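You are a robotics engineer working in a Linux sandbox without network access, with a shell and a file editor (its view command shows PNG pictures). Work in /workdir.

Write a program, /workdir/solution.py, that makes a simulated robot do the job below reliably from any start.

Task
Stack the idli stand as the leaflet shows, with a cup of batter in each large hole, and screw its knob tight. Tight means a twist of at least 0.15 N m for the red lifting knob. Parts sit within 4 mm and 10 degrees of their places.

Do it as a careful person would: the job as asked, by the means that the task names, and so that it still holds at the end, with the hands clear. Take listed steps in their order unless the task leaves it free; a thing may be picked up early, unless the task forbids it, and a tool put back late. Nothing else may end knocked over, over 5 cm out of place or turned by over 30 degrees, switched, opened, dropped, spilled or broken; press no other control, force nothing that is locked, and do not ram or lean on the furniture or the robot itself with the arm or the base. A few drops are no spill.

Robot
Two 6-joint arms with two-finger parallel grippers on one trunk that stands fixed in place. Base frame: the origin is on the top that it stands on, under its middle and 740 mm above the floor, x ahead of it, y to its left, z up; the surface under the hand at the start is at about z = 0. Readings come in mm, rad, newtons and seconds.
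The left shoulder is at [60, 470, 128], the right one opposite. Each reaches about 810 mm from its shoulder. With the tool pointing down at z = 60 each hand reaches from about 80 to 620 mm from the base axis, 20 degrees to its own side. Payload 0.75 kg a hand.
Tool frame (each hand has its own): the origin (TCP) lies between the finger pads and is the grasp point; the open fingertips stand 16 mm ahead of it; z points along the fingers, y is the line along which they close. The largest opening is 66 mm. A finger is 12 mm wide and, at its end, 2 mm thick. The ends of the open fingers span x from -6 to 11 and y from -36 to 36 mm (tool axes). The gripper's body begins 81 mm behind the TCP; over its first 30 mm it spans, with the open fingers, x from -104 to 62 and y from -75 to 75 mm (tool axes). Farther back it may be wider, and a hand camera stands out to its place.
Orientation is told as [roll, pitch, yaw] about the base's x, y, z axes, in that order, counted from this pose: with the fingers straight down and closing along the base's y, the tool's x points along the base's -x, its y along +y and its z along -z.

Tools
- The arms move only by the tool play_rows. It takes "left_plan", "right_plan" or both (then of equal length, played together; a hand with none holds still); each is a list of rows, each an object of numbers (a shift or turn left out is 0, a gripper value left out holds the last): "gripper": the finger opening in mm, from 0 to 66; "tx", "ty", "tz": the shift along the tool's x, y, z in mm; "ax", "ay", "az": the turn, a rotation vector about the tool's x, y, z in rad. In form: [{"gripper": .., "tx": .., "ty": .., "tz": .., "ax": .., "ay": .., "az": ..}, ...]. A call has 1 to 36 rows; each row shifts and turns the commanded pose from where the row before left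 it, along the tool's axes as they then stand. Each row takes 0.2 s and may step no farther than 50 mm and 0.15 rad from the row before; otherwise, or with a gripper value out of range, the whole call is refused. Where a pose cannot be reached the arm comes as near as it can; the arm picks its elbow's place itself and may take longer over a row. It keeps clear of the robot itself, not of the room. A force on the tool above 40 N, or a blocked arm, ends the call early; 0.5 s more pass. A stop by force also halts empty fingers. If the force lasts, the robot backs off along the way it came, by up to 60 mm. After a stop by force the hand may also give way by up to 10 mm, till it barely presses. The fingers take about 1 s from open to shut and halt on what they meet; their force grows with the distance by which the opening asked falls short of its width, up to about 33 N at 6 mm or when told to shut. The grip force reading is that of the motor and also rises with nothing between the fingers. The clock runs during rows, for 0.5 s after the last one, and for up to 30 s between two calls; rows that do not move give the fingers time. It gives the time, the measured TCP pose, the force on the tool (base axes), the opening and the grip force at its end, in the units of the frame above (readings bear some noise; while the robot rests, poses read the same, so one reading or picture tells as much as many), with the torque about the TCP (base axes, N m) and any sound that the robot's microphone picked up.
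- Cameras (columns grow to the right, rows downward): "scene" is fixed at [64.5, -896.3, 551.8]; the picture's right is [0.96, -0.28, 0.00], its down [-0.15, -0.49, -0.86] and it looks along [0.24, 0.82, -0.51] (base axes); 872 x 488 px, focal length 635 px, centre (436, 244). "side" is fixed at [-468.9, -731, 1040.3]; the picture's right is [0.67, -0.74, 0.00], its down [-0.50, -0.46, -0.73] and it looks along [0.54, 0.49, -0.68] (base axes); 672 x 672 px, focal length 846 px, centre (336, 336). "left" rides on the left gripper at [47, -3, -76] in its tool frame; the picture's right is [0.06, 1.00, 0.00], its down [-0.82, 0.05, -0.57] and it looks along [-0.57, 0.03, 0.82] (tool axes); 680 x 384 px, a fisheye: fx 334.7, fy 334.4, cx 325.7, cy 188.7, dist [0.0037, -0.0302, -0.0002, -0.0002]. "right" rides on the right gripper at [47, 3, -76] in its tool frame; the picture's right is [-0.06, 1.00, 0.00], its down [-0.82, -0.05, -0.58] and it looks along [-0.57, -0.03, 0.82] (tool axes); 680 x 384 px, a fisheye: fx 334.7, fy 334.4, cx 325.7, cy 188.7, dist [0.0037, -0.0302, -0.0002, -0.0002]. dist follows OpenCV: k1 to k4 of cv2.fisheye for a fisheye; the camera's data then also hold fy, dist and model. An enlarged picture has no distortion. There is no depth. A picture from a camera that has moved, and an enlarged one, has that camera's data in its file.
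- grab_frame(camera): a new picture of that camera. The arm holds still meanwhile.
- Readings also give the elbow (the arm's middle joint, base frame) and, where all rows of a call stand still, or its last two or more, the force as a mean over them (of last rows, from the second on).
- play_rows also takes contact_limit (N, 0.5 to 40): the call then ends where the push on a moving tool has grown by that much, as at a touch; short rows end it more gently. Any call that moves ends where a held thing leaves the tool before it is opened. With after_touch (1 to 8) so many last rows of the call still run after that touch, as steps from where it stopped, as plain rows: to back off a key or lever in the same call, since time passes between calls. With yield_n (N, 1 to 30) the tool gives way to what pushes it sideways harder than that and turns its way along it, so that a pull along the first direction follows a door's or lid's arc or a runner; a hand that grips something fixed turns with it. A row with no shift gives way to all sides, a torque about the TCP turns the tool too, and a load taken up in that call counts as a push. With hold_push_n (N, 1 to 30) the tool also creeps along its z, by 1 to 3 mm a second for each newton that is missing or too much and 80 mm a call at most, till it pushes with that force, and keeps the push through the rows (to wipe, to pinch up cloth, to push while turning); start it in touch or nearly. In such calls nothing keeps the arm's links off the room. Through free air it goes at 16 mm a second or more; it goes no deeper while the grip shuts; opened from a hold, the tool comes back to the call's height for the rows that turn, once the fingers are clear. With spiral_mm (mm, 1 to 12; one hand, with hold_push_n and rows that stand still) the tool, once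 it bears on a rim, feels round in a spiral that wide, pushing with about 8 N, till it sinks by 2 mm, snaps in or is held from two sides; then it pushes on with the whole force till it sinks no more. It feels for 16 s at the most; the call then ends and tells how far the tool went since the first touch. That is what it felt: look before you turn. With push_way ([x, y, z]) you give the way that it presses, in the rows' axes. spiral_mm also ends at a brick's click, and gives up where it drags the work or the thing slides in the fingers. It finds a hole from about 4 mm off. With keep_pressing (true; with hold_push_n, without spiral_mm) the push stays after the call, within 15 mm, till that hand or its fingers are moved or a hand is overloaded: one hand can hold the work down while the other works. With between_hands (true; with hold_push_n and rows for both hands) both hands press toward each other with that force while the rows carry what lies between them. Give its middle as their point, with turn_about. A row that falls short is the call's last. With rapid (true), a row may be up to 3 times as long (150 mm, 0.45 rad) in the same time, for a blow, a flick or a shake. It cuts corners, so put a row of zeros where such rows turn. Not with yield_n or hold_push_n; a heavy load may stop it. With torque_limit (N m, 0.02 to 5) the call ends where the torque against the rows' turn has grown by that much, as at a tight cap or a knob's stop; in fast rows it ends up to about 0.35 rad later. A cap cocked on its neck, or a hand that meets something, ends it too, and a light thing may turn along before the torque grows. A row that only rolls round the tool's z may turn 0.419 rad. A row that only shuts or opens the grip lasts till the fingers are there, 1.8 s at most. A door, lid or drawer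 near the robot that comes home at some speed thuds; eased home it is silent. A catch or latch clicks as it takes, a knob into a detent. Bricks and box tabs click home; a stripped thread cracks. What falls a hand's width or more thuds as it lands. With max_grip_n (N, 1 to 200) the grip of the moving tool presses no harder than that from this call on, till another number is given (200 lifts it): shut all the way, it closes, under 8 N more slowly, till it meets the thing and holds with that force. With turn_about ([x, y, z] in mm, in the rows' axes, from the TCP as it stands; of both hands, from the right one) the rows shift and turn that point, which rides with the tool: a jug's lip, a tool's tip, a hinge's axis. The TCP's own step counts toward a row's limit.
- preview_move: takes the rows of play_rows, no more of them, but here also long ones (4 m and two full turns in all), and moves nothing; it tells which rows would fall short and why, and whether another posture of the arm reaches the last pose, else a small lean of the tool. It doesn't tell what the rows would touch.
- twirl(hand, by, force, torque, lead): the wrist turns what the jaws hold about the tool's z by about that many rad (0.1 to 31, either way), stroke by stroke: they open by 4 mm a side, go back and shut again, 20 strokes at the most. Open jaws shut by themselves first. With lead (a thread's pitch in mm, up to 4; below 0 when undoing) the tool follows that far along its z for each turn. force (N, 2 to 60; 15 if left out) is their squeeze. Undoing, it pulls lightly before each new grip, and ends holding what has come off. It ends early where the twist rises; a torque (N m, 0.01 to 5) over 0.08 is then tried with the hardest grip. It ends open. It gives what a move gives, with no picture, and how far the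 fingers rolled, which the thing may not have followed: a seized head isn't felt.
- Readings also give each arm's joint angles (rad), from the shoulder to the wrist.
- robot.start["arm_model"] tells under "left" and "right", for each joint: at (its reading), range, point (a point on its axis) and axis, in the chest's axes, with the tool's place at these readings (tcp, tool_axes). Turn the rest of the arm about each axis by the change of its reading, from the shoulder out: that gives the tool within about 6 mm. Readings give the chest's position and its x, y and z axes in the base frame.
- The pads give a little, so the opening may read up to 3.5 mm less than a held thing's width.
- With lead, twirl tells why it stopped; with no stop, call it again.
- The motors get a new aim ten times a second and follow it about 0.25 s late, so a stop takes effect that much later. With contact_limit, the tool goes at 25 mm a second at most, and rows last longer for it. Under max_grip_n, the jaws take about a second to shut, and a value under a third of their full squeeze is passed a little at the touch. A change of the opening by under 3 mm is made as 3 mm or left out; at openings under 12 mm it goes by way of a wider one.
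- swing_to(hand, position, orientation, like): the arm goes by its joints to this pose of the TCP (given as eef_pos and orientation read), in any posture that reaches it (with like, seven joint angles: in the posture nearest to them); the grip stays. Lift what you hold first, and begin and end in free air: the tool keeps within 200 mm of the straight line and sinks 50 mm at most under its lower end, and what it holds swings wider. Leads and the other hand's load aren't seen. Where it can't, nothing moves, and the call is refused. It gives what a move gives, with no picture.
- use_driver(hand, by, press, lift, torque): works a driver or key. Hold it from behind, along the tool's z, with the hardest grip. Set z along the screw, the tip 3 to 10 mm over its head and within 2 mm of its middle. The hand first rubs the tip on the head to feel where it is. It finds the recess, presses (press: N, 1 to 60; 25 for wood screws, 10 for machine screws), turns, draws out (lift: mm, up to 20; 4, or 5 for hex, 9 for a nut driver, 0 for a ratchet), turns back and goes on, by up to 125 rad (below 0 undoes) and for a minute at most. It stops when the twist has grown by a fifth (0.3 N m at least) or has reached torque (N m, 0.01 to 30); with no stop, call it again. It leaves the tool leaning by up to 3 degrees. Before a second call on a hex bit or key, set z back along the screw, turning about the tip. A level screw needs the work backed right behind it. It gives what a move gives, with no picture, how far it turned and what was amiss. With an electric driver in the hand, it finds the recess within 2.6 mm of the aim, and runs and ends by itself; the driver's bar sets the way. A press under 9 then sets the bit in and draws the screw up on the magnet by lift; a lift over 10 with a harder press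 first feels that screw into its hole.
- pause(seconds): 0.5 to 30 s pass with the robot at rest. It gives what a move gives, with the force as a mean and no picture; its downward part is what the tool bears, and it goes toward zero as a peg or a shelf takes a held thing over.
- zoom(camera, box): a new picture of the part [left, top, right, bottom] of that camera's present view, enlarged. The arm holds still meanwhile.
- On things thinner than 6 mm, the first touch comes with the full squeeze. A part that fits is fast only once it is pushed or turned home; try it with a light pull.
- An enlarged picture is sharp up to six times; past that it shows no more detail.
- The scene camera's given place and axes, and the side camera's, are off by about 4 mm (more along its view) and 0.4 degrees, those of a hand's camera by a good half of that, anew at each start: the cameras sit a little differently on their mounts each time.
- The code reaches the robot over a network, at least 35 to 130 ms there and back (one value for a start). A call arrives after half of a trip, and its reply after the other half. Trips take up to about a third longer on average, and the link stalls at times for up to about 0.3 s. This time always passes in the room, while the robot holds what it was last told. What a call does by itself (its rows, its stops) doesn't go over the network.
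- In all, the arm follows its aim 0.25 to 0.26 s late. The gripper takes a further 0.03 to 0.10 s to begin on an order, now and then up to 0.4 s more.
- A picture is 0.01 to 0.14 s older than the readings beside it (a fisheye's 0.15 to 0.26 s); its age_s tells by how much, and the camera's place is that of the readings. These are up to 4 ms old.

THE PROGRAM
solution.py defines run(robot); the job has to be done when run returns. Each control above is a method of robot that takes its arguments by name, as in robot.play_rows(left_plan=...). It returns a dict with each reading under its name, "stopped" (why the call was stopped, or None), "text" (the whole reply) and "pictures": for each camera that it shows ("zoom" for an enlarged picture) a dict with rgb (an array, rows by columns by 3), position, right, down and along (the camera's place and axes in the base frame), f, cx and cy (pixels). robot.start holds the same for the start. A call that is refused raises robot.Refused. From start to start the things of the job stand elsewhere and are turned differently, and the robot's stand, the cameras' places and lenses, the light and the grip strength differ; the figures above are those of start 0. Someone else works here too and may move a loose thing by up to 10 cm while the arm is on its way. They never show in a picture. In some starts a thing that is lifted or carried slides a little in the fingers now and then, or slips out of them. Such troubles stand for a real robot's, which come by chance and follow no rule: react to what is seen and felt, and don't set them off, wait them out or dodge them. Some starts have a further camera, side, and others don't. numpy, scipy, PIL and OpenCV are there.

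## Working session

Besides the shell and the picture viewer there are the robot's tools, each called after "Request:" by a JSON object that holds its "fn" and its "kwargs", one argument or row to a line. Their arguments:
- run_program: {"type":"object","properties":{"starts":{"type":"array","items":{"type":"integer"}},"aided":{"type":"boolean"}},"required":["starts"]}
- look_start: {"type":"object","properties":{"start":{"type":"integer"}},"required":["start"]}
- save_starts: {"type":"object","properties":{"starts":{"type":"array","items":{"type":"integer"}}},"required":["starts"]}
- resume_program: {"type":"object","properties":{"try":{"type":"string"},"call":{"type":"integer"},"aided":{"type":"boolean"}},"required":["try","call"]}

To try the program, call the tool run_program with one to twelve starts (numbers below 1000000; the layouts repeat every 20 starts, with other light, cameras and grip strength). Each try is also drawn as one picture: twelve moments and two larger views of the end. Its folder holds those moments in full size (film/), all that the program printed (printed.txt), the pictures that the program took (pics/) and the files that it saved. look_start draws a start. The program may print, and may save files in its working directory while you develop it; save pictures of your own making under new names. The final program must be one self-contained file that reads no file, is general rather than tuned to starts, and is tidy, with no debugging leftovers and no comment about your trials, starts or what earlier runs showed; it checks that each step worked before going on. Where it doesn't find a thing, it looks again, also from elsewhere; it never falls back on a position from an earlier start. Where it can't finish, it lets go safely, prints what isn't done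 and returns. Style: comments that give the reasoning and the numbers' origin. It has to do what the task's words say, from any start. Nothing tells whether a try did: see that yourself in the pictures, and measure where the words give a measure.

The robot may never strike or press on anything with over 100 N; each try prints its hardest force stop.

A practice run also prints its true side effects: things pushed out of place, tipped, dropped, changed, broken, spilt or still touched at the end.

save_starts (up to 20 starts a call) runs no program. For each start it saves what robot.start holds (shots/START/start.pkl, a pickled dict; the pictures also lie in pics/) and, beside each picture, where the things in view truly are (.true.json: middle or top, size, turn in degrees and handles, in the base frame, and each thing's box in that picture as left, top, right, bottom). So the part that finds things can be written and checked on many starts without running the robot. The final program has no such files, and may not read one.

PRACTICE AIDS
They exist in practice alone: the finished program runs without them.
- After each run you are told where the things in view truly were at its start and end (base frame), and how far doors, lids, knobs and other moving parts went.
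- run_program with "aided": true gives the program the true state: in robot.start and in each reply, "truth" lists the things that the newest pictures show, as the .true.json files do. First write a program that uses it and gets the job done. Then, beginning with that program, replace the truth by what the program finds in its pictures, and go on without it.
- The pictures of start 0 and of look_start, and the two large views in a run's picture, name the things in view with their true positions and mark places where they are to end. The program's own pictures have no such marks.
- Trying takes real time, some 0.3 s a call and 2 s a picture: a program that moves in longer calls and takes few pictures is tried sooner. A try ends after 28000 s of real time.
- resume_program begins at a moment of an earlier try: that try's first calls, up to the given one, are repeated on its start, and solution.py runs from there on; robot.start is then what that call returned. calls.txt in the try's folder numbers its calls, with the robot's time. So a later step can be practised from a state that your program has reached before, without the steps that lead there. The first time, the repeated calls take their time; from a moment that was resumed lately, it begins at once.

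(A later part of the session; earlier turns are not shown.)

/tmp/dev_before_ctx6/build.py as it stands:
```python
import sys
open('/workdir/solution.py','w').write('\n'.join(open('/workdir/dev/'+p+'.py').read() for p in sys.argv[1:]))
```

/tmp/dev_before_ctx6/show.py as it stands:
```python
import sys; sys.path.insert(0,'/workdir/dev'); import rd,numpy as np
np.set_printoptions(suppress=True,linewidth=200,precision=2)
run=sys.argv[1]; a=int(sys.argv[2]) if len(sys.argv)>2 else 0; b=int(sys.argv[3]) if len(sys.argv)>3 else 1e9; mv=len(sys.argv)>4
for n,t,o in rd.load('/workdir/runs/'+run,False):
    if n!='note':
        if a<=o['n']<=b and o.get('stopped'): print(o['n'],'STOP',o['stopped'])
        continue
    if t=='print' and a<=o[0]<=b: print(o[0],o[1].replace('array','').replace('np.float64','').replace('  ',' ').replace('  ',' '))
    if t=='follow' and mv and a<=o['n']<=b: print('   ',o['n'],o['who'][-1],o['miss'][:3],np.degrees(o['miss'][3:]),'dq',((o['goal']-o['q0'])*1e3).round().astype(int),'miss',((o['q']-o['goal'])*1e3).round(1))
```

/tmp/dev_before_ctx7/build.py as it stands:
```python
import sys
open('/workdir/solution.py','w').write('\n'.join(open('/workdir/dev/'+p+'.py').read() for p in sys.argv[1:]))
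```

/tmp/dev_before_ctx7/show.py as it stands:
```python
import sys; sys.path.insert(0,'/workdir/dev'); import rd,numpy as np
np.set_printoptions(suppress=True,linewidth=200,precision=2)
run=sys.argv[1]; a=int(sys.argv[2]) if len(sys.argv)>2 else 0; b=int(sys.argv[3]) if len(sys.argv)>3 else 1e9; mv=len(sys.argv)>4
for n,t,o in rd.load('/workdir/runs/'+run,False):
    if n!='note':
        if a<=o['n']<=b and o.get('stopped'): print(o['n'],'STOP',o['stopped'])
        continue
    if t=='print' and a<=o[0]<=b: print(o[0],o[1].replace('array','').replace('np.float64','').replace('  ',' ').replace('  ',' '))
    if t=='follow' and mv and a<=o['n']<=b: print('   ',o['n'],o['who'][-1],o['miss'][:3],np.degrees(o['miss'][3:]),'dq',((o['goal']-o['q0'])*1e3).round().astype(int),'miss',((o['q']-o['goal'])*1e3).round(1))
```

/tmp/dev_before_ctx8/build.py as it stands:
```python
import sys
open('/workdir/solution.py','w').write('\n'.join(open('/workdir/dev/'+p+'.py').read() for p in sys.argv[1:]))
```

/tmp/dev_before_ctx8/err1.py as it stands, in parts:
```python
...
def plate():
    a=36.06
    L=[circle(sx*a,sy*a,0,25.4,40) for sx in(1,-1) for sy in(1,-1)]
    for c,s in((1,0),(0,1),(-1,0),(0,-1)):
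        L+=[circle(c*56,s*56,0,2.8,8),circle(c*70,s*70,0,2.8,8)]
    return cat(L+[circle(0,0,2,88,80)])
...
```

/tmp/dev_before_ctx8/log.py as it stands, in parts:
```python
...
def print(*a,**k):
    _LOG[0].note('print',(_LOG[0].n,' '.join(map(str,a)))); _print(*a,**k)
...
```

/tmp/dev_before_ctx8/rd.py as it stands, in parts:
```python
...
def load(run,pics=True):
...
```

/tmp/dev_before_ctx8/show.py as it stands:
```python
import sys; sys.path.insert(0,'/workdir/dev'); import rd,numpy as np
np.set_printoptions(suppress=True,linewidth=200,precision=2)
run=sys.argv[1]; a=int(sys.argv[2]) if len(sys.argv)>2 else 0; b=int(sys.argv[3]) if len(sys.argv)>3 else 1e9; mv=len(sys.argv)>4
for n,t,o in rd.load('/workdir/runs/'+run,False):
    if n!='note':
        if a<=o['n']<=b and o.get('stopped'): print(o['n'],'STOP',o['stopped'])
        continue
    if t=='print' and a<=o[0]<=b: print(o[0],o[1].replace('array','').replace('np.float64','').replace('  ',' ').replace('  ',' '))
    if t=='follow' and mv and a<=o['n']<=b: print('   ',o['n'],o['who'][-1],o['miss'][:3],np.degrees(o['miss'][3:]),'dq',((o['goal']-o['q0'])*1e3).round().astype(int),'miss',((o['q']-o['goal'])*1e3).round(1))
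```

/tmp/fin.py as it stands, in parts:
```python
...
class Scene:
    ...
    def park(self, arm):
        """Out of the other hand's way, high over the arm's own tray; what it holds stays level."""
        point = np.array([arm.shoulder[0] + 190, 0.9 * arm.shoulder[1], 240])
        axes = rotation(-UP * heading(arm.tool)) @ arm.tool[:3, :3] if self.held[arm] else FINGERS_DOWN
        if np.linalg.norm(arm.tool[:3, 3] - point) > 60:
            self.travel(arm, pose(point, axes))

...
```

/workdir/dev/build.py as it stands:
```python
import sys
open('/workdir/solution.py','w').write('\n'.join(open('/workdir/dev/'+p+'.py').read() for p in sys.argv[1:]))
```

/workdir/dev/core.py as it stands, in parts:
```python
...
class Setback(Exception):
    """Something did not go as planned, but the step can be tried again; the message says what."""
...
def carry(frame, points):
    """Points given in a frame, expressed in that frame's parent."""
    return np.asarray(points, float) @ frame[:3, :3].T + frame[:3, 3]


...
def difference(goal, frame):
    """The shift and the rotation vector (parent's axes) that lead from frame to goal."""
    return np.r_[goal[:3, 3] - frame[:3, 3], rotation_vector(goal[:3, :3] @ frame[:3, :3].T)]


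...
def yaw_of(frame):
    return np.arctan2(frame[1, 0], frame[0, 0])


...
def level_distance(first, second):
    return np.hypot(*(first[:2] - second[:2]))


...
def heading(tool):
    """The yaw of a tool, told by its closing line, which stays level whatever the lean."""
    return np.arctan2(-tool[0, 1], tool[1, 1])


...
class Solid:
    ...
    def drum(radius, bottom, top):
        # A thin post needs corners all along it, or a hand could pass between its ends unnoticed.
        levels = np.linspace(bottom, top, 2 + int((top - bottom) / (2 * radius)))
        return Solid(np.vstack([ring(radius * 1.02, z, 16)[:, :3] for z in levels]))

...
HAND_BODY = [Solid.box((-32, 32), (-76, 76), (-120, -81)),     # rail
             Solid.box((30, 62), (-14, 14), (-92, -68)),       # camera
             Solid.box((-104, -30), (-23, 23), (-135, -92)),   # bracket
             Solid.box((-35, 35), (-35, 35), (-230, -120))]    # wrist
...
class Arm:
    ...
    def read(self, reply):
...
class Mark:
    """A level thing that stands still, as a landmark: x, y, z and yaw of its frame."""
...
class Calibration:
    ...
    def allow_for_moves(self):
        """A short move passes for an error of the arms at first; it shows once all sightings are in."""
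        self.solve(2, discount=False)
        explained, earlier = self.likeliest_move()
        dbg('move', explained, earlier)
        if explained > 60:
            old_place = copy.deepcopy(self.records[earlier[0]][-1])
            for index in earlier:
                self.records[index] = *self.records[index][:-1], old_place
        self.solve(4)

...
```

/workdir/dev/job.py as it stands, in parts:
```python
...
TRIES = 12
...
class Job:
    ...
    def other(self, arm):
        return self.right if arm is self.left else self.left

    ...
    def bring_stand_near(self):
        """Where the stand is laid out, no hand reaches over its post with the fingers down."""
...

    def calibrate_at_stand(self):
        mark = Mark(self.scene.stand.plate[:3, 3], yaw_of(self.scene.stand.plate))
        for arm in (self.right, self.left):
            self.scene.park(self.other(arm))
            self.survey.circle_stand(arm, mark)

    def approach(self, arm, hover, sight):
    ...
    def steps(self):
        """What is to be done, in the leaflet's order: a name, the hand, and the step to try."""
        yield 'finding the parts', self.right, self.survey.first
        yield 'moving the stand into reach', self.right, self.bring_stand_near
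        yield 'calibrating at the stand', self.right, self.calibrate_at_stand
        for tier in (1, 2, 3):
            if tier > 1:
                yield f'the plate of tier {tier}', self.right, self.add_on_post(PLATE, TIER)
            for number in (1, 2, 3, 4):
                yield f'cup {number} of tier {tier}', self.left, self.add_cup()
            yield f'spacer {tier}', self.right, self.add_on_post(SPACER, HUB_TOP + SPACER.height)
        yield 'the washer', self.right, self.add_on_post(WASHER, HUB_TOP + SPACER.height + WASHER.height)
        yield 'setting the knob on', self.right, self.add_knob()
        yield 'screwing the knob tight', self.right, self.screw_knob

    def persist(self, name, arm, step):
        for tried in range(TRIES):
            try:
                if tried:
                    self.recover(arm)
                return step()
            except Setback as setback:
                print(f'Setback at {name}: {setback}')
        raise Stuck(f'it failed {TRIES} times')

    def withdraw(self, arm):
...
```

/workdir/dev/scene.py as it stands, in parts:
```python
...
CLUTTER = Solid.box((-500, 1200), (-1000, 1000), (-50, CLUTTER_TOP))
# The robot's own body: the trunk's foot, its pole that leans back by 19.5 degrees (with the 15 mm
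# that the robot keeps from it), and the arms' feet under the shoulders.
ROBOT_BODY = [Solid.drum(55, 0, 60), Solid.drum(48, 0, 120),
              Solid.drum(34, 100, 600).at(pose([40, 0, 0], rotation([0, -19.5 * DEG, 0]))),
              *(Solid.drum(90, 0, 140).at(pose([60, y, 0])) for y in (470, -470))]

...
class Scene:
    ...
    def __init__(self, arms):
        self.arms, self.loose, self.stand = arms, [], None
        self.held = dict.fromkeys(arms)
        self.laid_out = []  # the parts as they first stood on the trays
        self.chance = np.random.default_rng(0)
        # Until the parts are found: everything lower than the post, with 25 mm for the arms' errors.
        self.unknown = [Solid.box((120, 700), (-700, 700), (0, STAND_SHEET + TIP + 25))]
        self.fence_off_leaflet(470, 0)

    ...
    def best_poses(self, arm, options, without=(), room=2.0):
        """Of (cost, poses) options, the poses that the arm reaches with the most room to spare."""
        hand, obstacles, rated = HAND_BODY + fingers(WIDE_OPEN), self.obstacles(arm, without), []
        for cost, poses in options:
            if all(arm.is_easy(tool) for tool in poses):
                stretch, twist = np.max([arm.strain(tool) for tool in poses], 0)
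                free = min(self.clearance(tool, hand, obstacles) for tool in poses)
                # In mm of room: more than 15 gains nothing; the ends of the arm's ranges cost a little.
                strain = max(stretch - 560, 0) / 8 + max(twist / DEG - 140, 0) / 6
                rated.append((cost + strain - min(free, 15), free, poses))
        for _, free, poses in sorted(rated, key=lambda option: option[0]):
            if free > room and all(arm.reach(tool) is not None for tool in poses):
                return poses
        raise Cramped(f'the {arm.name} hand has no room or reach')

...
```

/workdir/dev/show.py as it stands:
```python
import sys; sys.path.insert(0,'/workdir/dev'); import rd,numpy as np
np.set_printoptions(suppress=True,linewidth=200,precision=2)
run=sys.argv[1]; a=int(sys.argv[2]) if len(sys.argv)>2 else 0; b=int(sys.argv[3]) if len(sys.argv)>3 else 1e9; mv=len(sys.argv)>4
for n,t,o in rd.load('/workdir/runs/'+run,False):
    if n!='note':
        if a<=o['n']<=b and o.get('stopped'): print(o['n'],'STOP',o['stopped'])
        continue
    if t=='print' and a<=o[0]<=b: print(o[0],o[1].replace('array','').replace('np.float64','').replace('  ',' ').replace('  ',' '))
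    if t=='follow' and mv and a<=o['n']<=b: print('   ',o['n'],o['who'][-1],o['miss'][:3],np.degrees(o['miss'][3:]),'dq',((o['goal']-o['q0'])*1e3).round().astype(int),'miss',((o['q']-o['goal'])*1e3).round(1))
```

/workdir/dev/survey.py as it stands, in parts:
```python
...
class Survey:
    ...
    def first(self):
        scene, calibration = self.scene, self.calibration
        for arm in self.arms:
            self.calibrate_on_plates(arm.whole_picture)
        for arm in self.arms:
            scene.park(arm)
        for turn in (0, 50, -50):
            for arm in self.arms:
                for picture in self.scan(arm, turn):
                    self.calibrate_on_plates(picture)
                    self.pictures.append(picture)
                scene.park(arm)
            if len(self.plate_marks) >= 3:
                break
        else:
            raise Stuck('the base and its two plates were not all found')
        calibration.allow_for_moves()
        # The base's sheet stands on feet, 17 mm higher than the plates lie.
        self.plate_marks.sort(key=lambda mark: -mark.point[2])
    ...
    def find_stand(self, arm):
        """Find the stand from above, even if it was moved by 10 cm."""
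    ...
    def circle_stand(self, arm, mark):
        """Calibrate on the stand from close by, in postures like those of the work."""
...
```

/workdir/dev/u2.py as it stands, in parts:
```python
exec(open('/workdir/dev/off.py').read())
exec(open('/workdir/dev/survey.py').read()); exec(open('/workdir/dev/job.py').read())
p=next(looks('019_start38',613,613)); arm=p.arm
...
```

```bash
cd /workdir; cat dev/u3.py; cat dev/log.py; cat dev/final.py
```

```text
# replay of the survey's plate calibration; optional fake move
exec(open('/workdir/dev/off.py').read())
exec(open('/workdir/dev/survey.py').read())
import os
OUT=[]
def dbg(*a): OUT.append(a)
_sur=Calibration.surprise
def sur(s,*a): r=_sur(s,*a); SUR.append(r); return r
Calibration.surprise=sur
g=np.random.default_rng(0); _find=PLATE.find
for run in sys.argv[1:]:
    P=[p for p in looks(run,0,51) if 'first' in p.who]
    arms={}
    for p in P: arms.setdefault(p.arm.name,copy.copy(p.arm))
    for a in arms.values(): a.whole_picture.arm=a
    for p in P: p.arm=arms[p.arm.name]
    P=[arms[n].whole_picture for n in('left','right')]+P; cache={}
    for trial in range(7):
        for a in arms.values(): a.errors=a.errors*0
        sc=Scene([arms['left'],arms['right']]); sv=Survey(sc); SUR=[]; OUT.clear()
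        if trial:
            which=g.integers(3); d=[5,10,20,35,60,100][trial-1]; an=g.uniform(0,6.28); M=ref[which]
            idx=[i for i,p in enumerate(P) if any(level_distance(b[:3,3],M)<80 for b in bases[i])]; cut=idx[g.integers(len(idx)-1)]
        for i,p in enumerate(P):
            if not trial: cache[i]=_find(p,14,p.camera[:3,3]+120*p.camera[:3,2],260); F=cache[i]
            else:
                F=[copy.copy(x) for x in cache[i]]
                for x,b in zip(F,bases[i]):
                    if i<=cut and level_distance(b[:3,3],M)<80: x.frame=x.frame@inverse(b)@shifted(b,d*np.array([np.cos(an),np.sin(an),0]))
            PLATE.find=lambda *a:F; sv.calibrate_on_plates(p)
        sv.calibration.allow_for_moves()
        sv.plate_marks.sort(key=lambda m:-m.point[2])
        for m,h in zip(sv.plate_marks,(24,7,7)): m.height,m.height_spread=h,.2
        sv.calibration.solve(4)
        if not trial:
            ref=[m.point for m in sv.plate_marks]; bases=[[x.in_base for x in cache[i] if x.match>=.8] for i in range(len(P))]
            for i in cache: cache[i]=[x for x in cache[i] if x.match>=.8]
            print(run[-7:],'surprise',round(max(SUR),1),'chi',round(OUT[0][1]),len(ref),ref[0].round(),'err',round(max(np.abs(a.errors/Arm.ERROR_SIZES).max() for a in arms.values()),1),end=' | ')
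        else: print(f'{d}:{OUT[0][1]:.0f}/{max(min(level_distance(m.point,r) for r in ref) for m in sv.plate_marks):.1f}'+('!'*(len(sv.plate_marks)!=3)),end=' ')
    print(flush=True)

# ---- dev only: logging wrapper
import pickle as _pk, traceback as _tb, time as _tm
np.set_printoptions(suppress=True,linewidth=200)
_LOG=[None]
class _Log:
    def __init__(s,robot):
        s._r=robot; s.start=robot.start; s.Refused=robot.Refused; s._f=open('log.pkl','wb'); s.n=0; _LOG[0]=s
        s._put('start',{},robot.start)
    def _put(s,name,kw,rep):
        o={k:v for k,v in rep.items() if k!='pictures'}; o['n']=s.n
        o['pictures']={c:{k:(v if k!='rgb' else cv2.imencode('.png',v)[1]) for k,v in p.items()} for c,p in rep.get('pictures',{}).items()}
        _pk.dump((name,kw,o),s._f); s._f.flush()
    def note(s,tag,obj):
        _pk.dump(('note',tag,obj),s._f); s._f.flush()
    def __getattr__(s,name):
        def f(**kw):
            rep=getattr(s._r,name)(**kw); s.n+=1; s._put(name,kw,rep); return rep
        return f
_follow=Arm.follow
def _f(s,path,*a,**k):
    q0=s.angles.copy()
    try: return _follow(s,path,*a,**k)
    finally:
        if len(path): _LOG[0].note('follow',dict(n=_LOG[0].n,arm=s.name,q0=q0,goal=path[-1],prev=path[max(len(path)-3,0)],q=s.angles.copy(),aim=s.aim,push=s.push,tq=s.gravity_torques(s.angles),miss=difference(s.tool,s.true_tool(path[-1])),tool=s.tool,who=[f.name for f in _tb.extract_stack()[-5:-1]]))
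Arm.follow=_f
_look=Arm.look
def _l(s,*a,**k):
    p=_look(s,*a,**k); p.n=_LOG[0].n; _LOG[0].note('look',dict(n=p.n,arm=s.name,errors=s.errors.copy(),gap=s.gap,who=[f.name for f in _tb.extract_stack()[-5:-1]])); return p
Arm.look=_l
_lookc=Arm.look_closely
def _lc(s,*a,**k):
    p=_lookc(s,*a,**k); p.n=_LOG[0].n; _LOG[0].note('look',dict(n=p.n,arm=s.name,errors=s.errors.copy(),gap=s.gap,who=[f.name for f in _tb.extract_stack()[-5:-1]])); return p
Arm.look_closely=_lc
_fit=Picture.fit
def _ft(s,outline,guess,spread,reach,solids=()):
    r=_fit(s,outline,guess,spread,reach,solids); who=[f.name for f in _tb.extract_stack()[-4:-1]]
    if 'sightings' not in who and 'find' not in who and 'calibrate_on_plates' not in who:
        fr=r.frame if r else inverse(s.camera)@guess; X=carry(fr,outline(inverse(fr)[:3,3])[:,:3]); X=X[s.shows(X,solids)] if len(X) else X
        _LOG[0].note('fit',dict(n=getattr(s,'n',0),who=who,guess=guess,base=r and r.in_base,tool=r and r.in_tool,match=r and r.match,cover=r and r.cover,px=s.project(X)))
    return r
Picture.fit=_ft
_print=print
def print(*a,**k):
    _LOG[0].note('print',(_LOG[0].n,' '.join(map(str,a)))); _print(*a,**k)
def dbg(*a):
    _LOG[0].note('print',(_LOG[0].n,' '.join(str(np.round(x,3) if isinstance(x,(float,np.ndarray)) else x) for x in a)))
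_run=run
def run(robot):
    _run(_Log(robot))
# builds the clean program: no log, no dbg lines
import sys,re
src='\n'.join(open('/workdir/dev/'+p+'.py').read() for p in 'core parts scene survey job'.split())
out='\n'.join(l for l in src.split('\n') if not l.lstrip().startswith('dbg('))
assert 'dbg' not in out
compile(out,'s','exec')
open(sys.argv[1] if len(sys.argv)>1 else '/workdir/solution.py','w').write(out)
print(len(out.split('\n')),'lines; longest',max(map(len,out.split('\n'))))
```

```bash
cd /workdir; python3 dev/show.py 020_start53 | grep -n "robot's body" -B7 -m3 | cut -c1-300; python3 dev/show.py 020_start53 | grep "robot's body" | tail -2 | cut -c1-400
```

```text
(no output)
```

View /workdir/runs/020_start53/film.png

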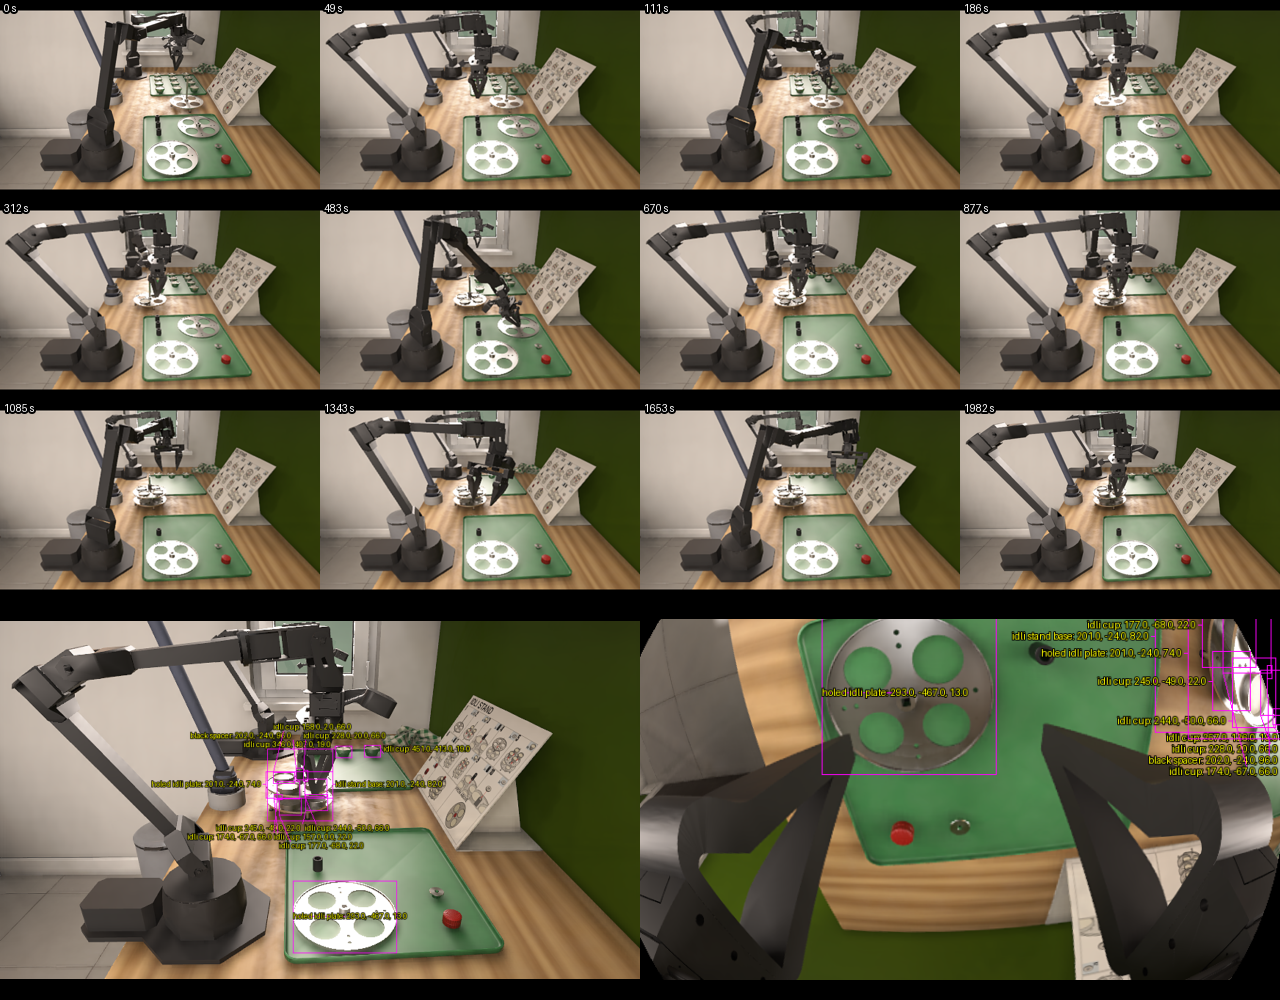

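```bash
cd /workdir; grep -c "" runs/020_start53/printed.txt; grep -i "plate of tier 3" runs/020_start53/printed.txt | head -3 | cut -c1-500; python3 dev/show.py 020_start53 | grep -i "plate of tier 3" -B5 -m2 | cut -c1-300
```

```text
23
Setback at the plate of tier 3: right hand out of reach, approached as far as the arm can
Setback at the plate of tier 3: right hand out of reach, approached as far as the arm can
Setback at the plate of tier 3: right hand out of reach, approached as far as the arm can
453  sight plate ((0.95), (0.68), True)
453 plate seen [-0.9 0.4 -0. 0.1]
455  sight plate ((0.93), (0.59), True)
455  sight plate ((0.93), (0.59), True)
455 plate seen [-0.3 -0.1 0. -0.1]
456 Setback at the plate of tier 3: right hand out of reach, approached as far as the arm can
--
462  sight plate ((0.95), (0.67), True)
462 plate seen [0.1 0.1 0. 0. ]
465  sight plate ((0.92), (0.59), True)
465  sight plate ((0.94), (0.6), True)
465 plate seen [-0.3 -0.1 0. 0. ]
466 Setback at the plate of tier 3: right hand out of reach, approached as far as the arm canException ignored on flushing sys.stdout:
BrokenPipeError: [Errno 32] Broken pipe
```

```bash
cd /workdir; cat dev/off.py; cat dev/rd.py; cat > /tmp/c1.py <<'E'
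exec(open('/workdir/dev/off.py').read())
np.set_printoptions(suppress=True,linewidth=200,precision=1)
for n,t,o in rd.load('/workdir/runs/020_start53',False):
    if n=='note' and t=='follow' and 450<=o['n']<=457:
        T=o['tool']; print(o['n'],T[:3,3],round(np.degrees(heading(T))),o['who'][-2:])
        for s,nm in zip(HAND_BODY,'rail cam bracket wrist'.split()):
            c=carry(T,s.corners); r=np.hypot(c[:,0]-60,c[:,1]+470); i=r.argmin(); print('    ',nm,r[i].round(),c[i])
    elif n!='note' and o['n']==456: print(o['text'])
E
python3 /tmp/c1.py
```

```text
# dev only: rebuild Pictures (with the calibration of the moment) from a logged run
import sys,time,pickle,copy; sys.path.insert(0,'/workdir/dev')
for _p in ('core','parts','scene'): exec(open(f'/workdir/dev/{_p}.py').read())
import rd
np.set_printoptions(suppress=True,linewidth=200,precision=2)
class _R: pass
def looks(run,lo=0,hi=1e9,final=False):
    L=rd.load('/workdir/runs/'+run,False); NF={}
    for m,u,f in L:
        if m=='note' and u=='fit': NF.setdefault(f['n'],[]).append(f)
    r=_R(); r.start=L[0][2]
    dec=lambda p:{**p,'rgb':cv2.imdecode(p['rgb'],1)}
    r.start={**r.start,'pictures':{c:dec(p) for c,p in r.start['pictures'].items()}}
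    arms={n:Arm(r,n) for n in ('left','right')}; last=None
    fin={o['arm']:o['errors'] for n,t,o in L if n=='note' and t=='look'}
    for n,t,o in L:
        if n!='note':
            if 'left_eef_pos' in o:
                for a in arms.values(): a.reply_=o
            last=o
        elif t=='look' and lo<=o['n']<=hi:
            a=copy.copy(arms[o['arm']]); a.read(a.reply_); a.errors=fin[o['arm']] if final else o['errors']
            d=dec(list(last['pictures'].values())[0])
            if int(run[:3])<=16: a.angles=a.angles_for(camera_pose(d)@inverse(a.mount),a.angles)
            p=Picture(d,a,o.get('scale',1)); p.data=d; p.n=o['n']; p.who=o['who']; p.fits=NF.get(p.n,[])
            if p.fisheye is None and p.fits and 'scale' not in o:
                q=Picture(d,a,6*np.linalg.norm(carry(inverse(p.camera),p.fits[0]['guess'][:3,3]))/d['f']); q.n,q.who,q.fits,q.data=p.n,p.who,p.fits,d; p=q
            yield p
def draw(p,pts,col=(0,255,255),im=None,s=1):
    im=cv2.resize(p.rgb[:,:,::-1].clip(0,255).astype(np.uint8),None,fx=s,fy=s,interpolation=cv2.INTER_CUBIC) if im is None else im
    for u in pts: cv2.circle(im,tuple(np.round(((u+.5)*s-.5)*8).astype(int)),6,col,-1,cv2.LINE_AA,3)
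    return im
def sheet(ims,cols,name='/workdir/pics/m.png'):
    ims=ims+[ims[0]*0]*(-len(ims)%cols); cv2.imwrite(name,np.vstack([np.hstack(ims[i:i+cols]) for i in range(0,len(ims),cols)]))
import pickle,cv2,numpy as np,glob
def load(run,pics=True):
    if isinstance(run,int): run=glob.glob(f'/workdir/runs/{run:03d}_*')[0]
    out=[]
    with open(run+'/log.pkl','rb') as f:
        while True:
            try: e=pickle.load(f)
            except EOFError: break
            if e[0]!='note' and pics:
                for p in e[2]['pictures'].values(): p['rgb']=cv2.imdecode(p['rgb'],1)
            out.append(e)
    return out
450 [160.5 -11.5 207. ] 162 ['travel', 'line_to']
     rail 396.0 [125.7 -79.6 293.7]
     cam 454.0 [176.2 -31.  296.6]
     bracket 460.0 [ 86.  -10.6 272.8]
     wrist 439.0 [123.2 -35.3 329. ]
452 [ 294.9 -465.3   64.8] 144 ['travel', 'line_to']
     rail 120.0 [ 180.3 -476.7  153.9]
     cam 212.0 [ 271.5 -465.6  159.8]
     bracket 122.0 [ 154.  -392.8  131.7]
     wrist 115.0 [ 158.3 -410.4  248.4]
454 [ 292.4 -464.7   41.4] 144 ['land', 'line_to']
     rail 118.0 [ 177.6 -475.5  130.3]
     cam 209.0 [ 268.9 -465.6  136.3]
     bracket 122.0 [ 152.4 -391.1  108.8]
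     wrist 114.0 [ 156.4 -409.7  225.3]
clock: 987.5
left_eef_pos: [244.3, 425.9, 238.4]
left_orientation: [0.026, 0.002, 0.009]
left_contact_force: [0.6, -0.2, -0.7]
left_moment: [-0.03, 0.01, -0.01]
left_finger_gap: 65.9
left_grasp_force: 0.1
left_joint angles: [0.26, -0.555, 0.0, 2.047, -0.024, 1.66, 0.267]
left_elbow: [-44.0, 498.0, 414.1]
right_eef_pos: [293.6, -466.0, 36.6]
right_orientation: [0.064, 0.518, 2.616]
right_contact_force: [0.8, -0.3, 3.1]
right_moment: [-0.07, 0.03, -0.01]
right_finger_gap: 65.9
right_grasp_force: 0.0
right_joint angles: [0.396, -0.307, 0.0, 2.712, -0.826, 0.628, -1.548]
right_elbow: [28.2, -482.9, 432.0]
right hand out of reach, approached as far as the arm can: row 5 (row 5: the arm would meet the robot's body; short by 3.0 mm and 0.0 rad)
right joints allow a turn about the tool's z of: [4.538, 0.0]
chest position: [-0.1, -0.1, 127.9]
chest axes: [[1.0, 0.0, 0.0], [0.0, 1.0, 0.0], [0.0, 0.0, 1.0]]
456 [ 292.6 -464.4   36.7] 144 ['take', 'line_to']
     rail 118.0 [ 177.9 -475.7  125.7]
     cam 209.0 [ 269.2 -465.3  131.6]
     bracket 121.0 [ 152.2 -391.5  104.2]
     wrist 113.0 [ 156.4 -410.1  220.6]
```

```bash
cd /workdir; cp -r dev /tmp/dev_before_ctx9 2>/dev/null; python3 - <<'E'
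import re
def sub(f,a,b,c=1):
    s=open(f).read(); assert s.count(a)>=1,(f,a); open(f,'w').write(s.replace(a,b) if c==0 else s.replace(a,b,c))
sub('dev/scene.py','''# The robot's own body: the trunk's foot, its pole that leans back by 19.5 degrees (with the 15 mm
# that the robot keeps from it), and the arms' feet under the shoulders.''','''# The robot's own body, with the 15 to 20 mm that the robot keeps from it: the trunk's foot, its pole
# that leans back by 19.5 degrees, and the arms' feet under the shoulders.''')
sub('dev/scene.py','Solid.drum(90, 0, 140)','Solid.drum(110, 0, 150)')
sub('dev/scene.py','''        self.laid_out = []  # the parts as they first stood on the trays
''','''        self.laid_out = []  # the parts as they first stood on the trays
        self.mishaps = []   # the tool's poses at the setbacks of the present step
''')
sub('dev/scene.py','''                rated.append((cost + strain - min(free, 15), free, poses))
''','''                # Once may be chance, but what keeps going wrong in one pose is better tried in another.
                mishaps = sum(any(np.linalg.norm(difference(mishap, tool) * [1, 1, 1, 100, 100, 100]) < 50 for tool in poses)
                              for mishap in self.mishaps)
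                rated.append((cost + strain + 10 * max(mishaps - 1, 0) - min(free, 15), free, poses))
''')
sub('dev/job.py','''    def persist(self, name, arm, step):
        for tried in range(TRIES):
''','''    def persist(self, name, arm, step):
        self.scene.mishaps = []
        for tried in range(TRIES):
''')
sub('dev/job.py','''                print(f'Setback at {name}: {setback}')
''','''                print(f'Setback at {name}: {setback}')
                self.scene.mishaps.append(arm.tool)
''')
E
cat dev/mock.py; cat dev/mock2.py | head -60
```

```text
# dev only: kinematic mock, vision always confirms the guess
import sys,pickle,json,glob,time,copy
for _p in ('core','parts','scene','survey','job'): exec(compile(open(f'/workdir/dev/{_p}.py').read(),_p,'exec'))
np.set_printoptions(suppress=True,linewidth=200,precision=1)
V=len(sys.argv)==2
def dbg(*a):
    if V and a[0] in('CUP','THREAD','spot','stand grip','over','stroke','twists'): print(*a)
Arm.SAG=Arm.SAG*0; Arm.PLAY=Arm.PLAY*0; Arm.PLAY_PER_LOAD=Arm.PLAY_PER_LOAD*0
class Mock:
    class Refused(Exception): pass
    def __init__(s,st):
        s.start=pickle.load(open(f'/workdir/shots/{st}/start.pkl','rb')); s.k={n:Arm(s,n) for n in('left','right')}; s.t=0; s.n=0; s.w=0; s.turn=0; s.pics=0
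    def reply(s,stopped=None,m=0.09):
        r=dict(stopped=stopped); s.n+=1
        for n,a in s.k.items():
            T=a.chain(a.angles)[0]; r[n+'_eef_pos']=T[:3,3].tolist(); r[n+'_orientation']=Rotation.from_matrix(T[:3,:3]@FINGERS_DOWN).as_euler('xyz').tolist()
            r[n+'_joint angles']=np.insert(a.angles,2,0).tolist(); r[n+'_finger_gap']=a.gap; r[n+'_moment']=[0,0,m]; r[n+'_contact_force']=[0,0,0]; r[n+'_grasp_force']=0
        return r
    def play_rows(s,left_plan=None,right_plan=None,**o):
        a=s.k['left' if left_plan else 'right']; rows=left_plan or right_plan; assert len(rows)<=36,len(rows); s.t+=.5+.2*len(rows); stop=None
        for r in rows:
            t=np.array([r.get(k,0) for k in('tx','ty','tz')]); w=np.array([r.get(k,0) for k in('ax','ay','az')])
            assert np.linalg.norm(t)<=50 and (np.linalg.norm(w)<=.15 or set(r)=={'az'} and abs(w[2])<=.419),r
            if 'gripper' in r: a.gap=r['gripper'] or WIDTH[0]; s.t+=1
            a.angles=a.angles_for(a.chain(a.angles)[0]@pose(t,rotation(w)),a.angles)
            assert (a.angles>a.limits[:,0]).all() and (a.angles<a.limits[:,1]).all(),a.angles
            if 'torque_limit' in o:
                s.turn+=w[2]
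                if s.turn>38: stop='torque'; break
        if 'hold_push_n' in o: a.angles=a.angles_for(a.chain(a.angles)[0]@pose([0,0,4+4.4*('spiral_mm' in o)]),a.angles)
        return s.reply(stop,.4 if s.turn>38 else .09)
    def swing_to(s,**k): s.t+=1; return s.reply()
    def grab_frame(s,camera):
        a=s.k[camera]; c=a.chain(a.angles)[0]@a.mount; s.pics+=1
        return dict(pictures={camera:{**s.start['pictures'][camera],'position':c[:3,3],'right':c[:3,0],'down':c[:3,1],'along':c[:3,2]}})
    def zoom(s,camera,box): return dict(pictures=dict(zoom=s.grab_frame(camera)['pictures'][camera]))
Picture.fit=lambda s,o,g,*a,**k: Sighting(s,inverse(s.camera)@g,np.eye(6),.9,.9)
Picture.seek=lambda s,o,g,*a,**k: g
Kind.has_colour=lambda *a: True
WIDTH=[8]; _fetch=Job.fetch
def fetch(s,arm,kind,*a): WIDTH[0]=GRIPS[kind].width-1.5; return _fetch(s,arm,kind,*a)
Job.fetch=fetch
_miss=Arm.miss; TOUCH=[0]
def miss(s,*a):
    m=_miss(s,*a)
    if sys._getframe(1).f_code.co_name=='touch': m[2]=0 if np.hypot(*m[:2])>1.3 else -3.5
    return m
Arm.miss=miss
_route=Scene.route
def route(s,arm,goal):
    t=time.time(); r=_route(s,arm,goal); t=time.time()-t
    if t>2: print('SLOW',arm.name,round(t,1),len(r),arm.tool[:3,3].round(),goal[:3,3].round(),[(T[:3,3].round().tolist(),round(heading(T)/DEG)) for T in r] if V else '')
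    return r
Scene.route=route
for st in map(int,sys.argv[1:]):
    th={}
    for f in glob.glob(f'/workdir/shots/{st}/pics/*.true.json'):
        for t in json.load(open(f))['things']: th[(t['name'],tuple(t['centre']))]=t
    def first(s):
        sc=s.scene
        for a in s.arms: sc.park(a)
        for (n,c),t in th.items():
            if 'base' in n: sc.stand=Stand(level_pose([*c[:2],24],wrap(t['yaw']*DEG,np.pi/2))); B=np.array([*c[:2],0])
            else:
                k=CUP if 'cup' in n else SPACER if 'spacer' in n else PLATE if 'plate' in n else None
                if k: sc.loose.append(Part(k,level_pose([*c[:2],k.rest],t['yaw']*DEG)))
        for k,cnt,ds in((CUP,12,[(x,y) for x in(-155,-50,55) for y in(190,282,374,466)]),(SPACER,3,[(-150,-158),(-150,-213),(-150,-268)]),(PLATE,2,[(24,-214),(-108,-404)]),(WASHER,1,[(64,-367)]),(KNOB,1,[(66,-440)])):
            for d in sorted(ds,key=lambda d:-min([level_distance(p.point,B[:2]+d) for p in sc.loose if p.kind is k]+[999]))[:cnt-sum(p.kind is k for p in sc.loose)]: sc.loose.append(Part(k,level_pose([*(B[:2]+d),k.rest])))
        sc.unknown=[]; sc.laid_out=[Part(p.kind,p.frame) for p in sc.loose if p.kind is not WASHER]; sc.fence_off_leaflet(max(B[0],*[p.point[0] for p in sc.loose if p.kind is PLATE])+88,B[1])
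        Survey.free_spot=lambda s:np.array([220-20*(B[1]>40),np.clip(5,B[1]-20,B[1]+45),24])
    Survey.first=first; WIDTH[0]=7.5
    t=time.time(); r=Mock(st); print('== start',st,end=' '); run(r); print('   calls',r.n,'pics',r.pics,'clock',round(r.t),'cpu',round(time.time()-t),flush=True)
# dev only: rescue cases in the kinematic mock
import sys; ARGS=sys.argv[1:]; sys.argv=['x']
src=open('/workdir/dev/mock.py').read(); head,tail=src.split("for st in map(int,sys.argv[1:]):")
exec(head)
def dbg(*a):
    if a[0] in('rescue','put back') and VERB: print('     ',*[np.round(x,0) if not isinstance(x,str) else x for x in a])
VERB=len(ARGS)>2
Kind.sight_resting=lambda s,p,g:g
_take=Job.take
def take(s,arm,part,goal): WIDTH[0]=GRIPS[part.kind].width-1.5; return _take(s,arm,part,goal)
Job.take=take
g=np.random.default_rng(int(ARGS[0])); ok=0
for case in range(int(ARGS[1])):
    r=Mock(int(g.integers(20))); job=Job(r); sc=job.scene
    for a in job.arms: sc.park(a)
    B=np.array([g.uniform(360,405),g.uniform(-50,50)])
    sc.stand=Stand(level_pose([220,0,24],.3)); sc.stand.plate=level_pose([220,0,g.choice([24,68,112])],.3); sc.unknown=[]; sc.fence_off_leaflet(B[0]+112,B[1])
    for k,ds in((CUP,[(x,y) for x in(-155,-50,55) for y in(190,282,374,466)]),(SPACER,[(-150,-158),(-150,-213),(-150,-268)]),(PLATE,[(24,-214),(-108,-404)]),(KNOB,[(66,-440)])):
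        sc.laid_out+=[Part(k,level_pose([*(B+d),k.rest])) for d in ds]
    k=[FALLEN_CUP,FALLEN_CUP,CUP,FALLEN_SPACER,KNOB,FALLEN_KNOB][case%6]; arm=job.left if k.upright is CUP else job.right
    while 1:
        xy=np.array([g.uniform(200,480),g.uniform(60,480)*(1 if arm is job.left else -1)])
        if 88+k.radius+5<level_distance(xy,np.array([220,0]))<(170 if k is k.upright else 999): break
    sc.loose=[Part(k,level_pose([*xy,k.rest],g.uniform(-3.14,3.14)))]
    job.survey.search=lambda *a:False
    t=time.time()
    try: job.persist('x',arm,lambda:job.fetch(arm,k.upright,0 if k.upright is KNOB else -29)); res='ok'; ok+=1
    except Stuck as e: res='STUCK'
    except AssertionError as e: res='ASSERT '+str(e)
    print(case,k.name,xy.round(),round(sc.stand.plate[2,3]),res,r.n,round(time.time()-t,1),flush=True)
print(ok)
```

```bash
cd /workdir; grep -h "no longer" runs/*/printed.txt | sort | uniq -c; grep -l "no longer" runs/*/printed.txt
```

```text
      2   FAILED the knob was no longer where it had been seen
      2   FAILED the spacer was no longer where it had been seen
      2   setback the fallen spacer was no longer where it had been seen
      1   setback the spacer was no longer where it had been seen
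      1 Setback at cup 1 of tier 1: the cup was no longer where it had been seen
      7 Setback at cup 1 of tier 3: the cup was no longer where it had been seen
      2 Setback at cup 3 of tier 2: the cup was no longer where it had been seen
      7 Setback at cup 3 of tier 3: the cup was no longer where it had been seen
      3 Setback at cup 3 of tier 3: the fallen cup was no longer where it had been seen
      4 Setback at cup 4 of tier 1: the cup was no longer where it had been seen
      8 Setback at cup 4 of tier 3: the cup was no longer where it had been seen
      4 Setback at cup 4 of tier 3: the fallen cup was no longer where it had been seen
      1 Setback at spacer 1: the spacer was no longer where it had been seen
     10 Setback at spacer 3: the spacer was no longer where it had been seen
      2 Setback at the plate of tier 2: the plate was no longer where it had been seen
      4 Setback at the washer: the washer was no longer where it had been seen
runs/015_start1/printed.txt
runs/015_start13/printed.txt
runs/015_start14/printed.txt
runs/015_start19/printed.txt
runs/015_start4/printed.txt
runs/017_start20/printed.txt
runs/017_start26/printed.txt
runs/017_start27/printed.txt
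runs/017_start28/printed.txt
runs/017_start30/printed.txt
runs/018_start20/printed.txt
runs/018_start23/printed.txt
runs/018_start30/printed.txt
runs/019_start36/printed.txt
runs/019_start37/printed.txt
runs/019_start38/printed.txt
runs/020_start42/printed.txt
runs/020_start57/printed.txt
```

```bash
cd /workdir; for r in runs/020_* runs/017_*; do python3 dev/show.py $(basename $r) 0 130 2>/dev/null | grep circle | python3 -c "
import sys,re
L=[l for l in sys.stdin]; ok=[]
for l in L:
    v=re.findall(r'[\d.]+',l.split('circle')[1]); ok.append(len(v)==3 and float(v[0])>.8 and float(v[1])>.35 and float(v[2])<8)
print('$r'[-7:],sum(ok[:8]),sum(ok[8:16]),end=' | ')"; done
```

```text
start41 4 8 | start42 8 8 | start44 8 7 | start51 8 6 | start52 8 6 | start53 8 5 | start54 6 6 | start55 8 8 | start56 8 7 | start57 8 8 | start58 6 8 | start59 8 6 | start20 8 8 | start23 8 8 | start25 8 8 | start26 7 8 | start27 8 8 | start28 8 8 | start29 8 8 | start30 7 2 | 
```

```bash
cd /workdir; cat > /tmp/sub.py <<'E'
def sub(f,a,b,c=1):
    f='/workdir/dev/'+f+'.py'; s=open(f).read(); assert s.count(a)>=1,(f,a); open(f,'w').write(s.replace(a,b) if c==0 else s.replace(a,b,c))
E
python3 - <<'E'
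exec(open('/tmp/sub.py').read())
sub('core','''        if explained > 60:
''','''        if explained > 20:  # with four degrees of freedom, chance gives this once in 2000
''')
sub('survey','''                scene.park(arm)
            if len(self.plate_marks) >= 3:
''','''                scene.park(arm)
            # Plates cannot overlap: the earlier of two such marks is where one stood before it was moved.
            self.plate_marks = [mark for index, mark in enumerate(self.plate_marks, 1)
                                if all(level_distance(mark.point, later.point) > 160 for later in self.plate_marks[index:])]
            if len(self.plate_marks) >= 3:
''')
sub('job','''    def calibrate_at_stand(self):
        mark = Mark(self.scene.stand.plate[:3, 3], yaw_of(self.scene.stand.plate))
        for arm in (self.right, self.left):
            self.scene.park(self.other(arm))
            self.survey.circle_stand(arm, mark)
''','''    def set_stand_up(self):
        """Bring the stand near, and calibrate both arms where they will work on it."""
        self.bring_stand_near()
        mark = Mark(self.scene.stand.plate[:3, 3], yaw_of(self.scene.stand.plate))
        for arm in (self.right, self.left):
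            self.scene.park(self.other(arm))
            self.survey.circle_stand(arm, mark)
            self.survey.find_stand(arm)
            if level_distance(mark.point, self.scene.stand.plate[:3, 3]) > 8:
                raise Setback('the stand was no longer where it had been seen')
''')
sub('job','''        yield 'moving the stand into reach', self.right, self.bring_stand_near
        yield 'calibrating at the stand', self.right, self.calibrate_at_stand
''','''        yield 'setting the stand within reach', self.right, self.set_stand_up
''')
E
sed -i 's/^Kind.has_colour=lambda \*a: True/Kind.has_colour=lambda *a: True/' dev/mock.py; (timeout 550 python3 dev/mock.py 3 13 2>&1 | tail -8) & (timeout 550 python3 dev/mock.py 5 16 2>&1 | tail -8); wait
```

```text
== start 5 SLOW left 7.2 3 [341. 179.  84.] [193. -42.  81.] 
SLOW left 6.4 3 [452. 265.  84.] [193. -43. 125.] 
Done: the stand is stacked and its knob is tight.
   calls 422 pics 112 clock 1133 cpu 47
== start 16 SLOW left 3.3 4 [259. 126.  84.] [193. -43.  81.] 
SLOW left 4.4 3 [449. 154.  84.] [193. -44. 125.] 
Done: the stand is stacked and its knob is tight.
   calls 421 pics 112 clock 1138 cpu 39
== start 3 SLOW left 7.5 3 [363. 194.  84.] [189. -41.  81.] 
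SLOW left 8.4 3 [248. 370.  85.] [189. -41. 125.] 
Done: the stand is stacked and its knob is tight.
   calls 419 pics 112 clock 1132 cpu 49
== start 13 SLOW left 2.5 4 [258. 121.  84.] [193. -54.  81.] 
SLOW left 3.1 3 [448. 143.  84.] [192. -54. 125.] 
Done: the stand is stacked and its knob is tight.
   calls 424 pics 112 clock 1144 cpu 38
```

```bash
cd /workdir; python3 dev/build.py core parts scene survey job log
```

```text
(no output)
```

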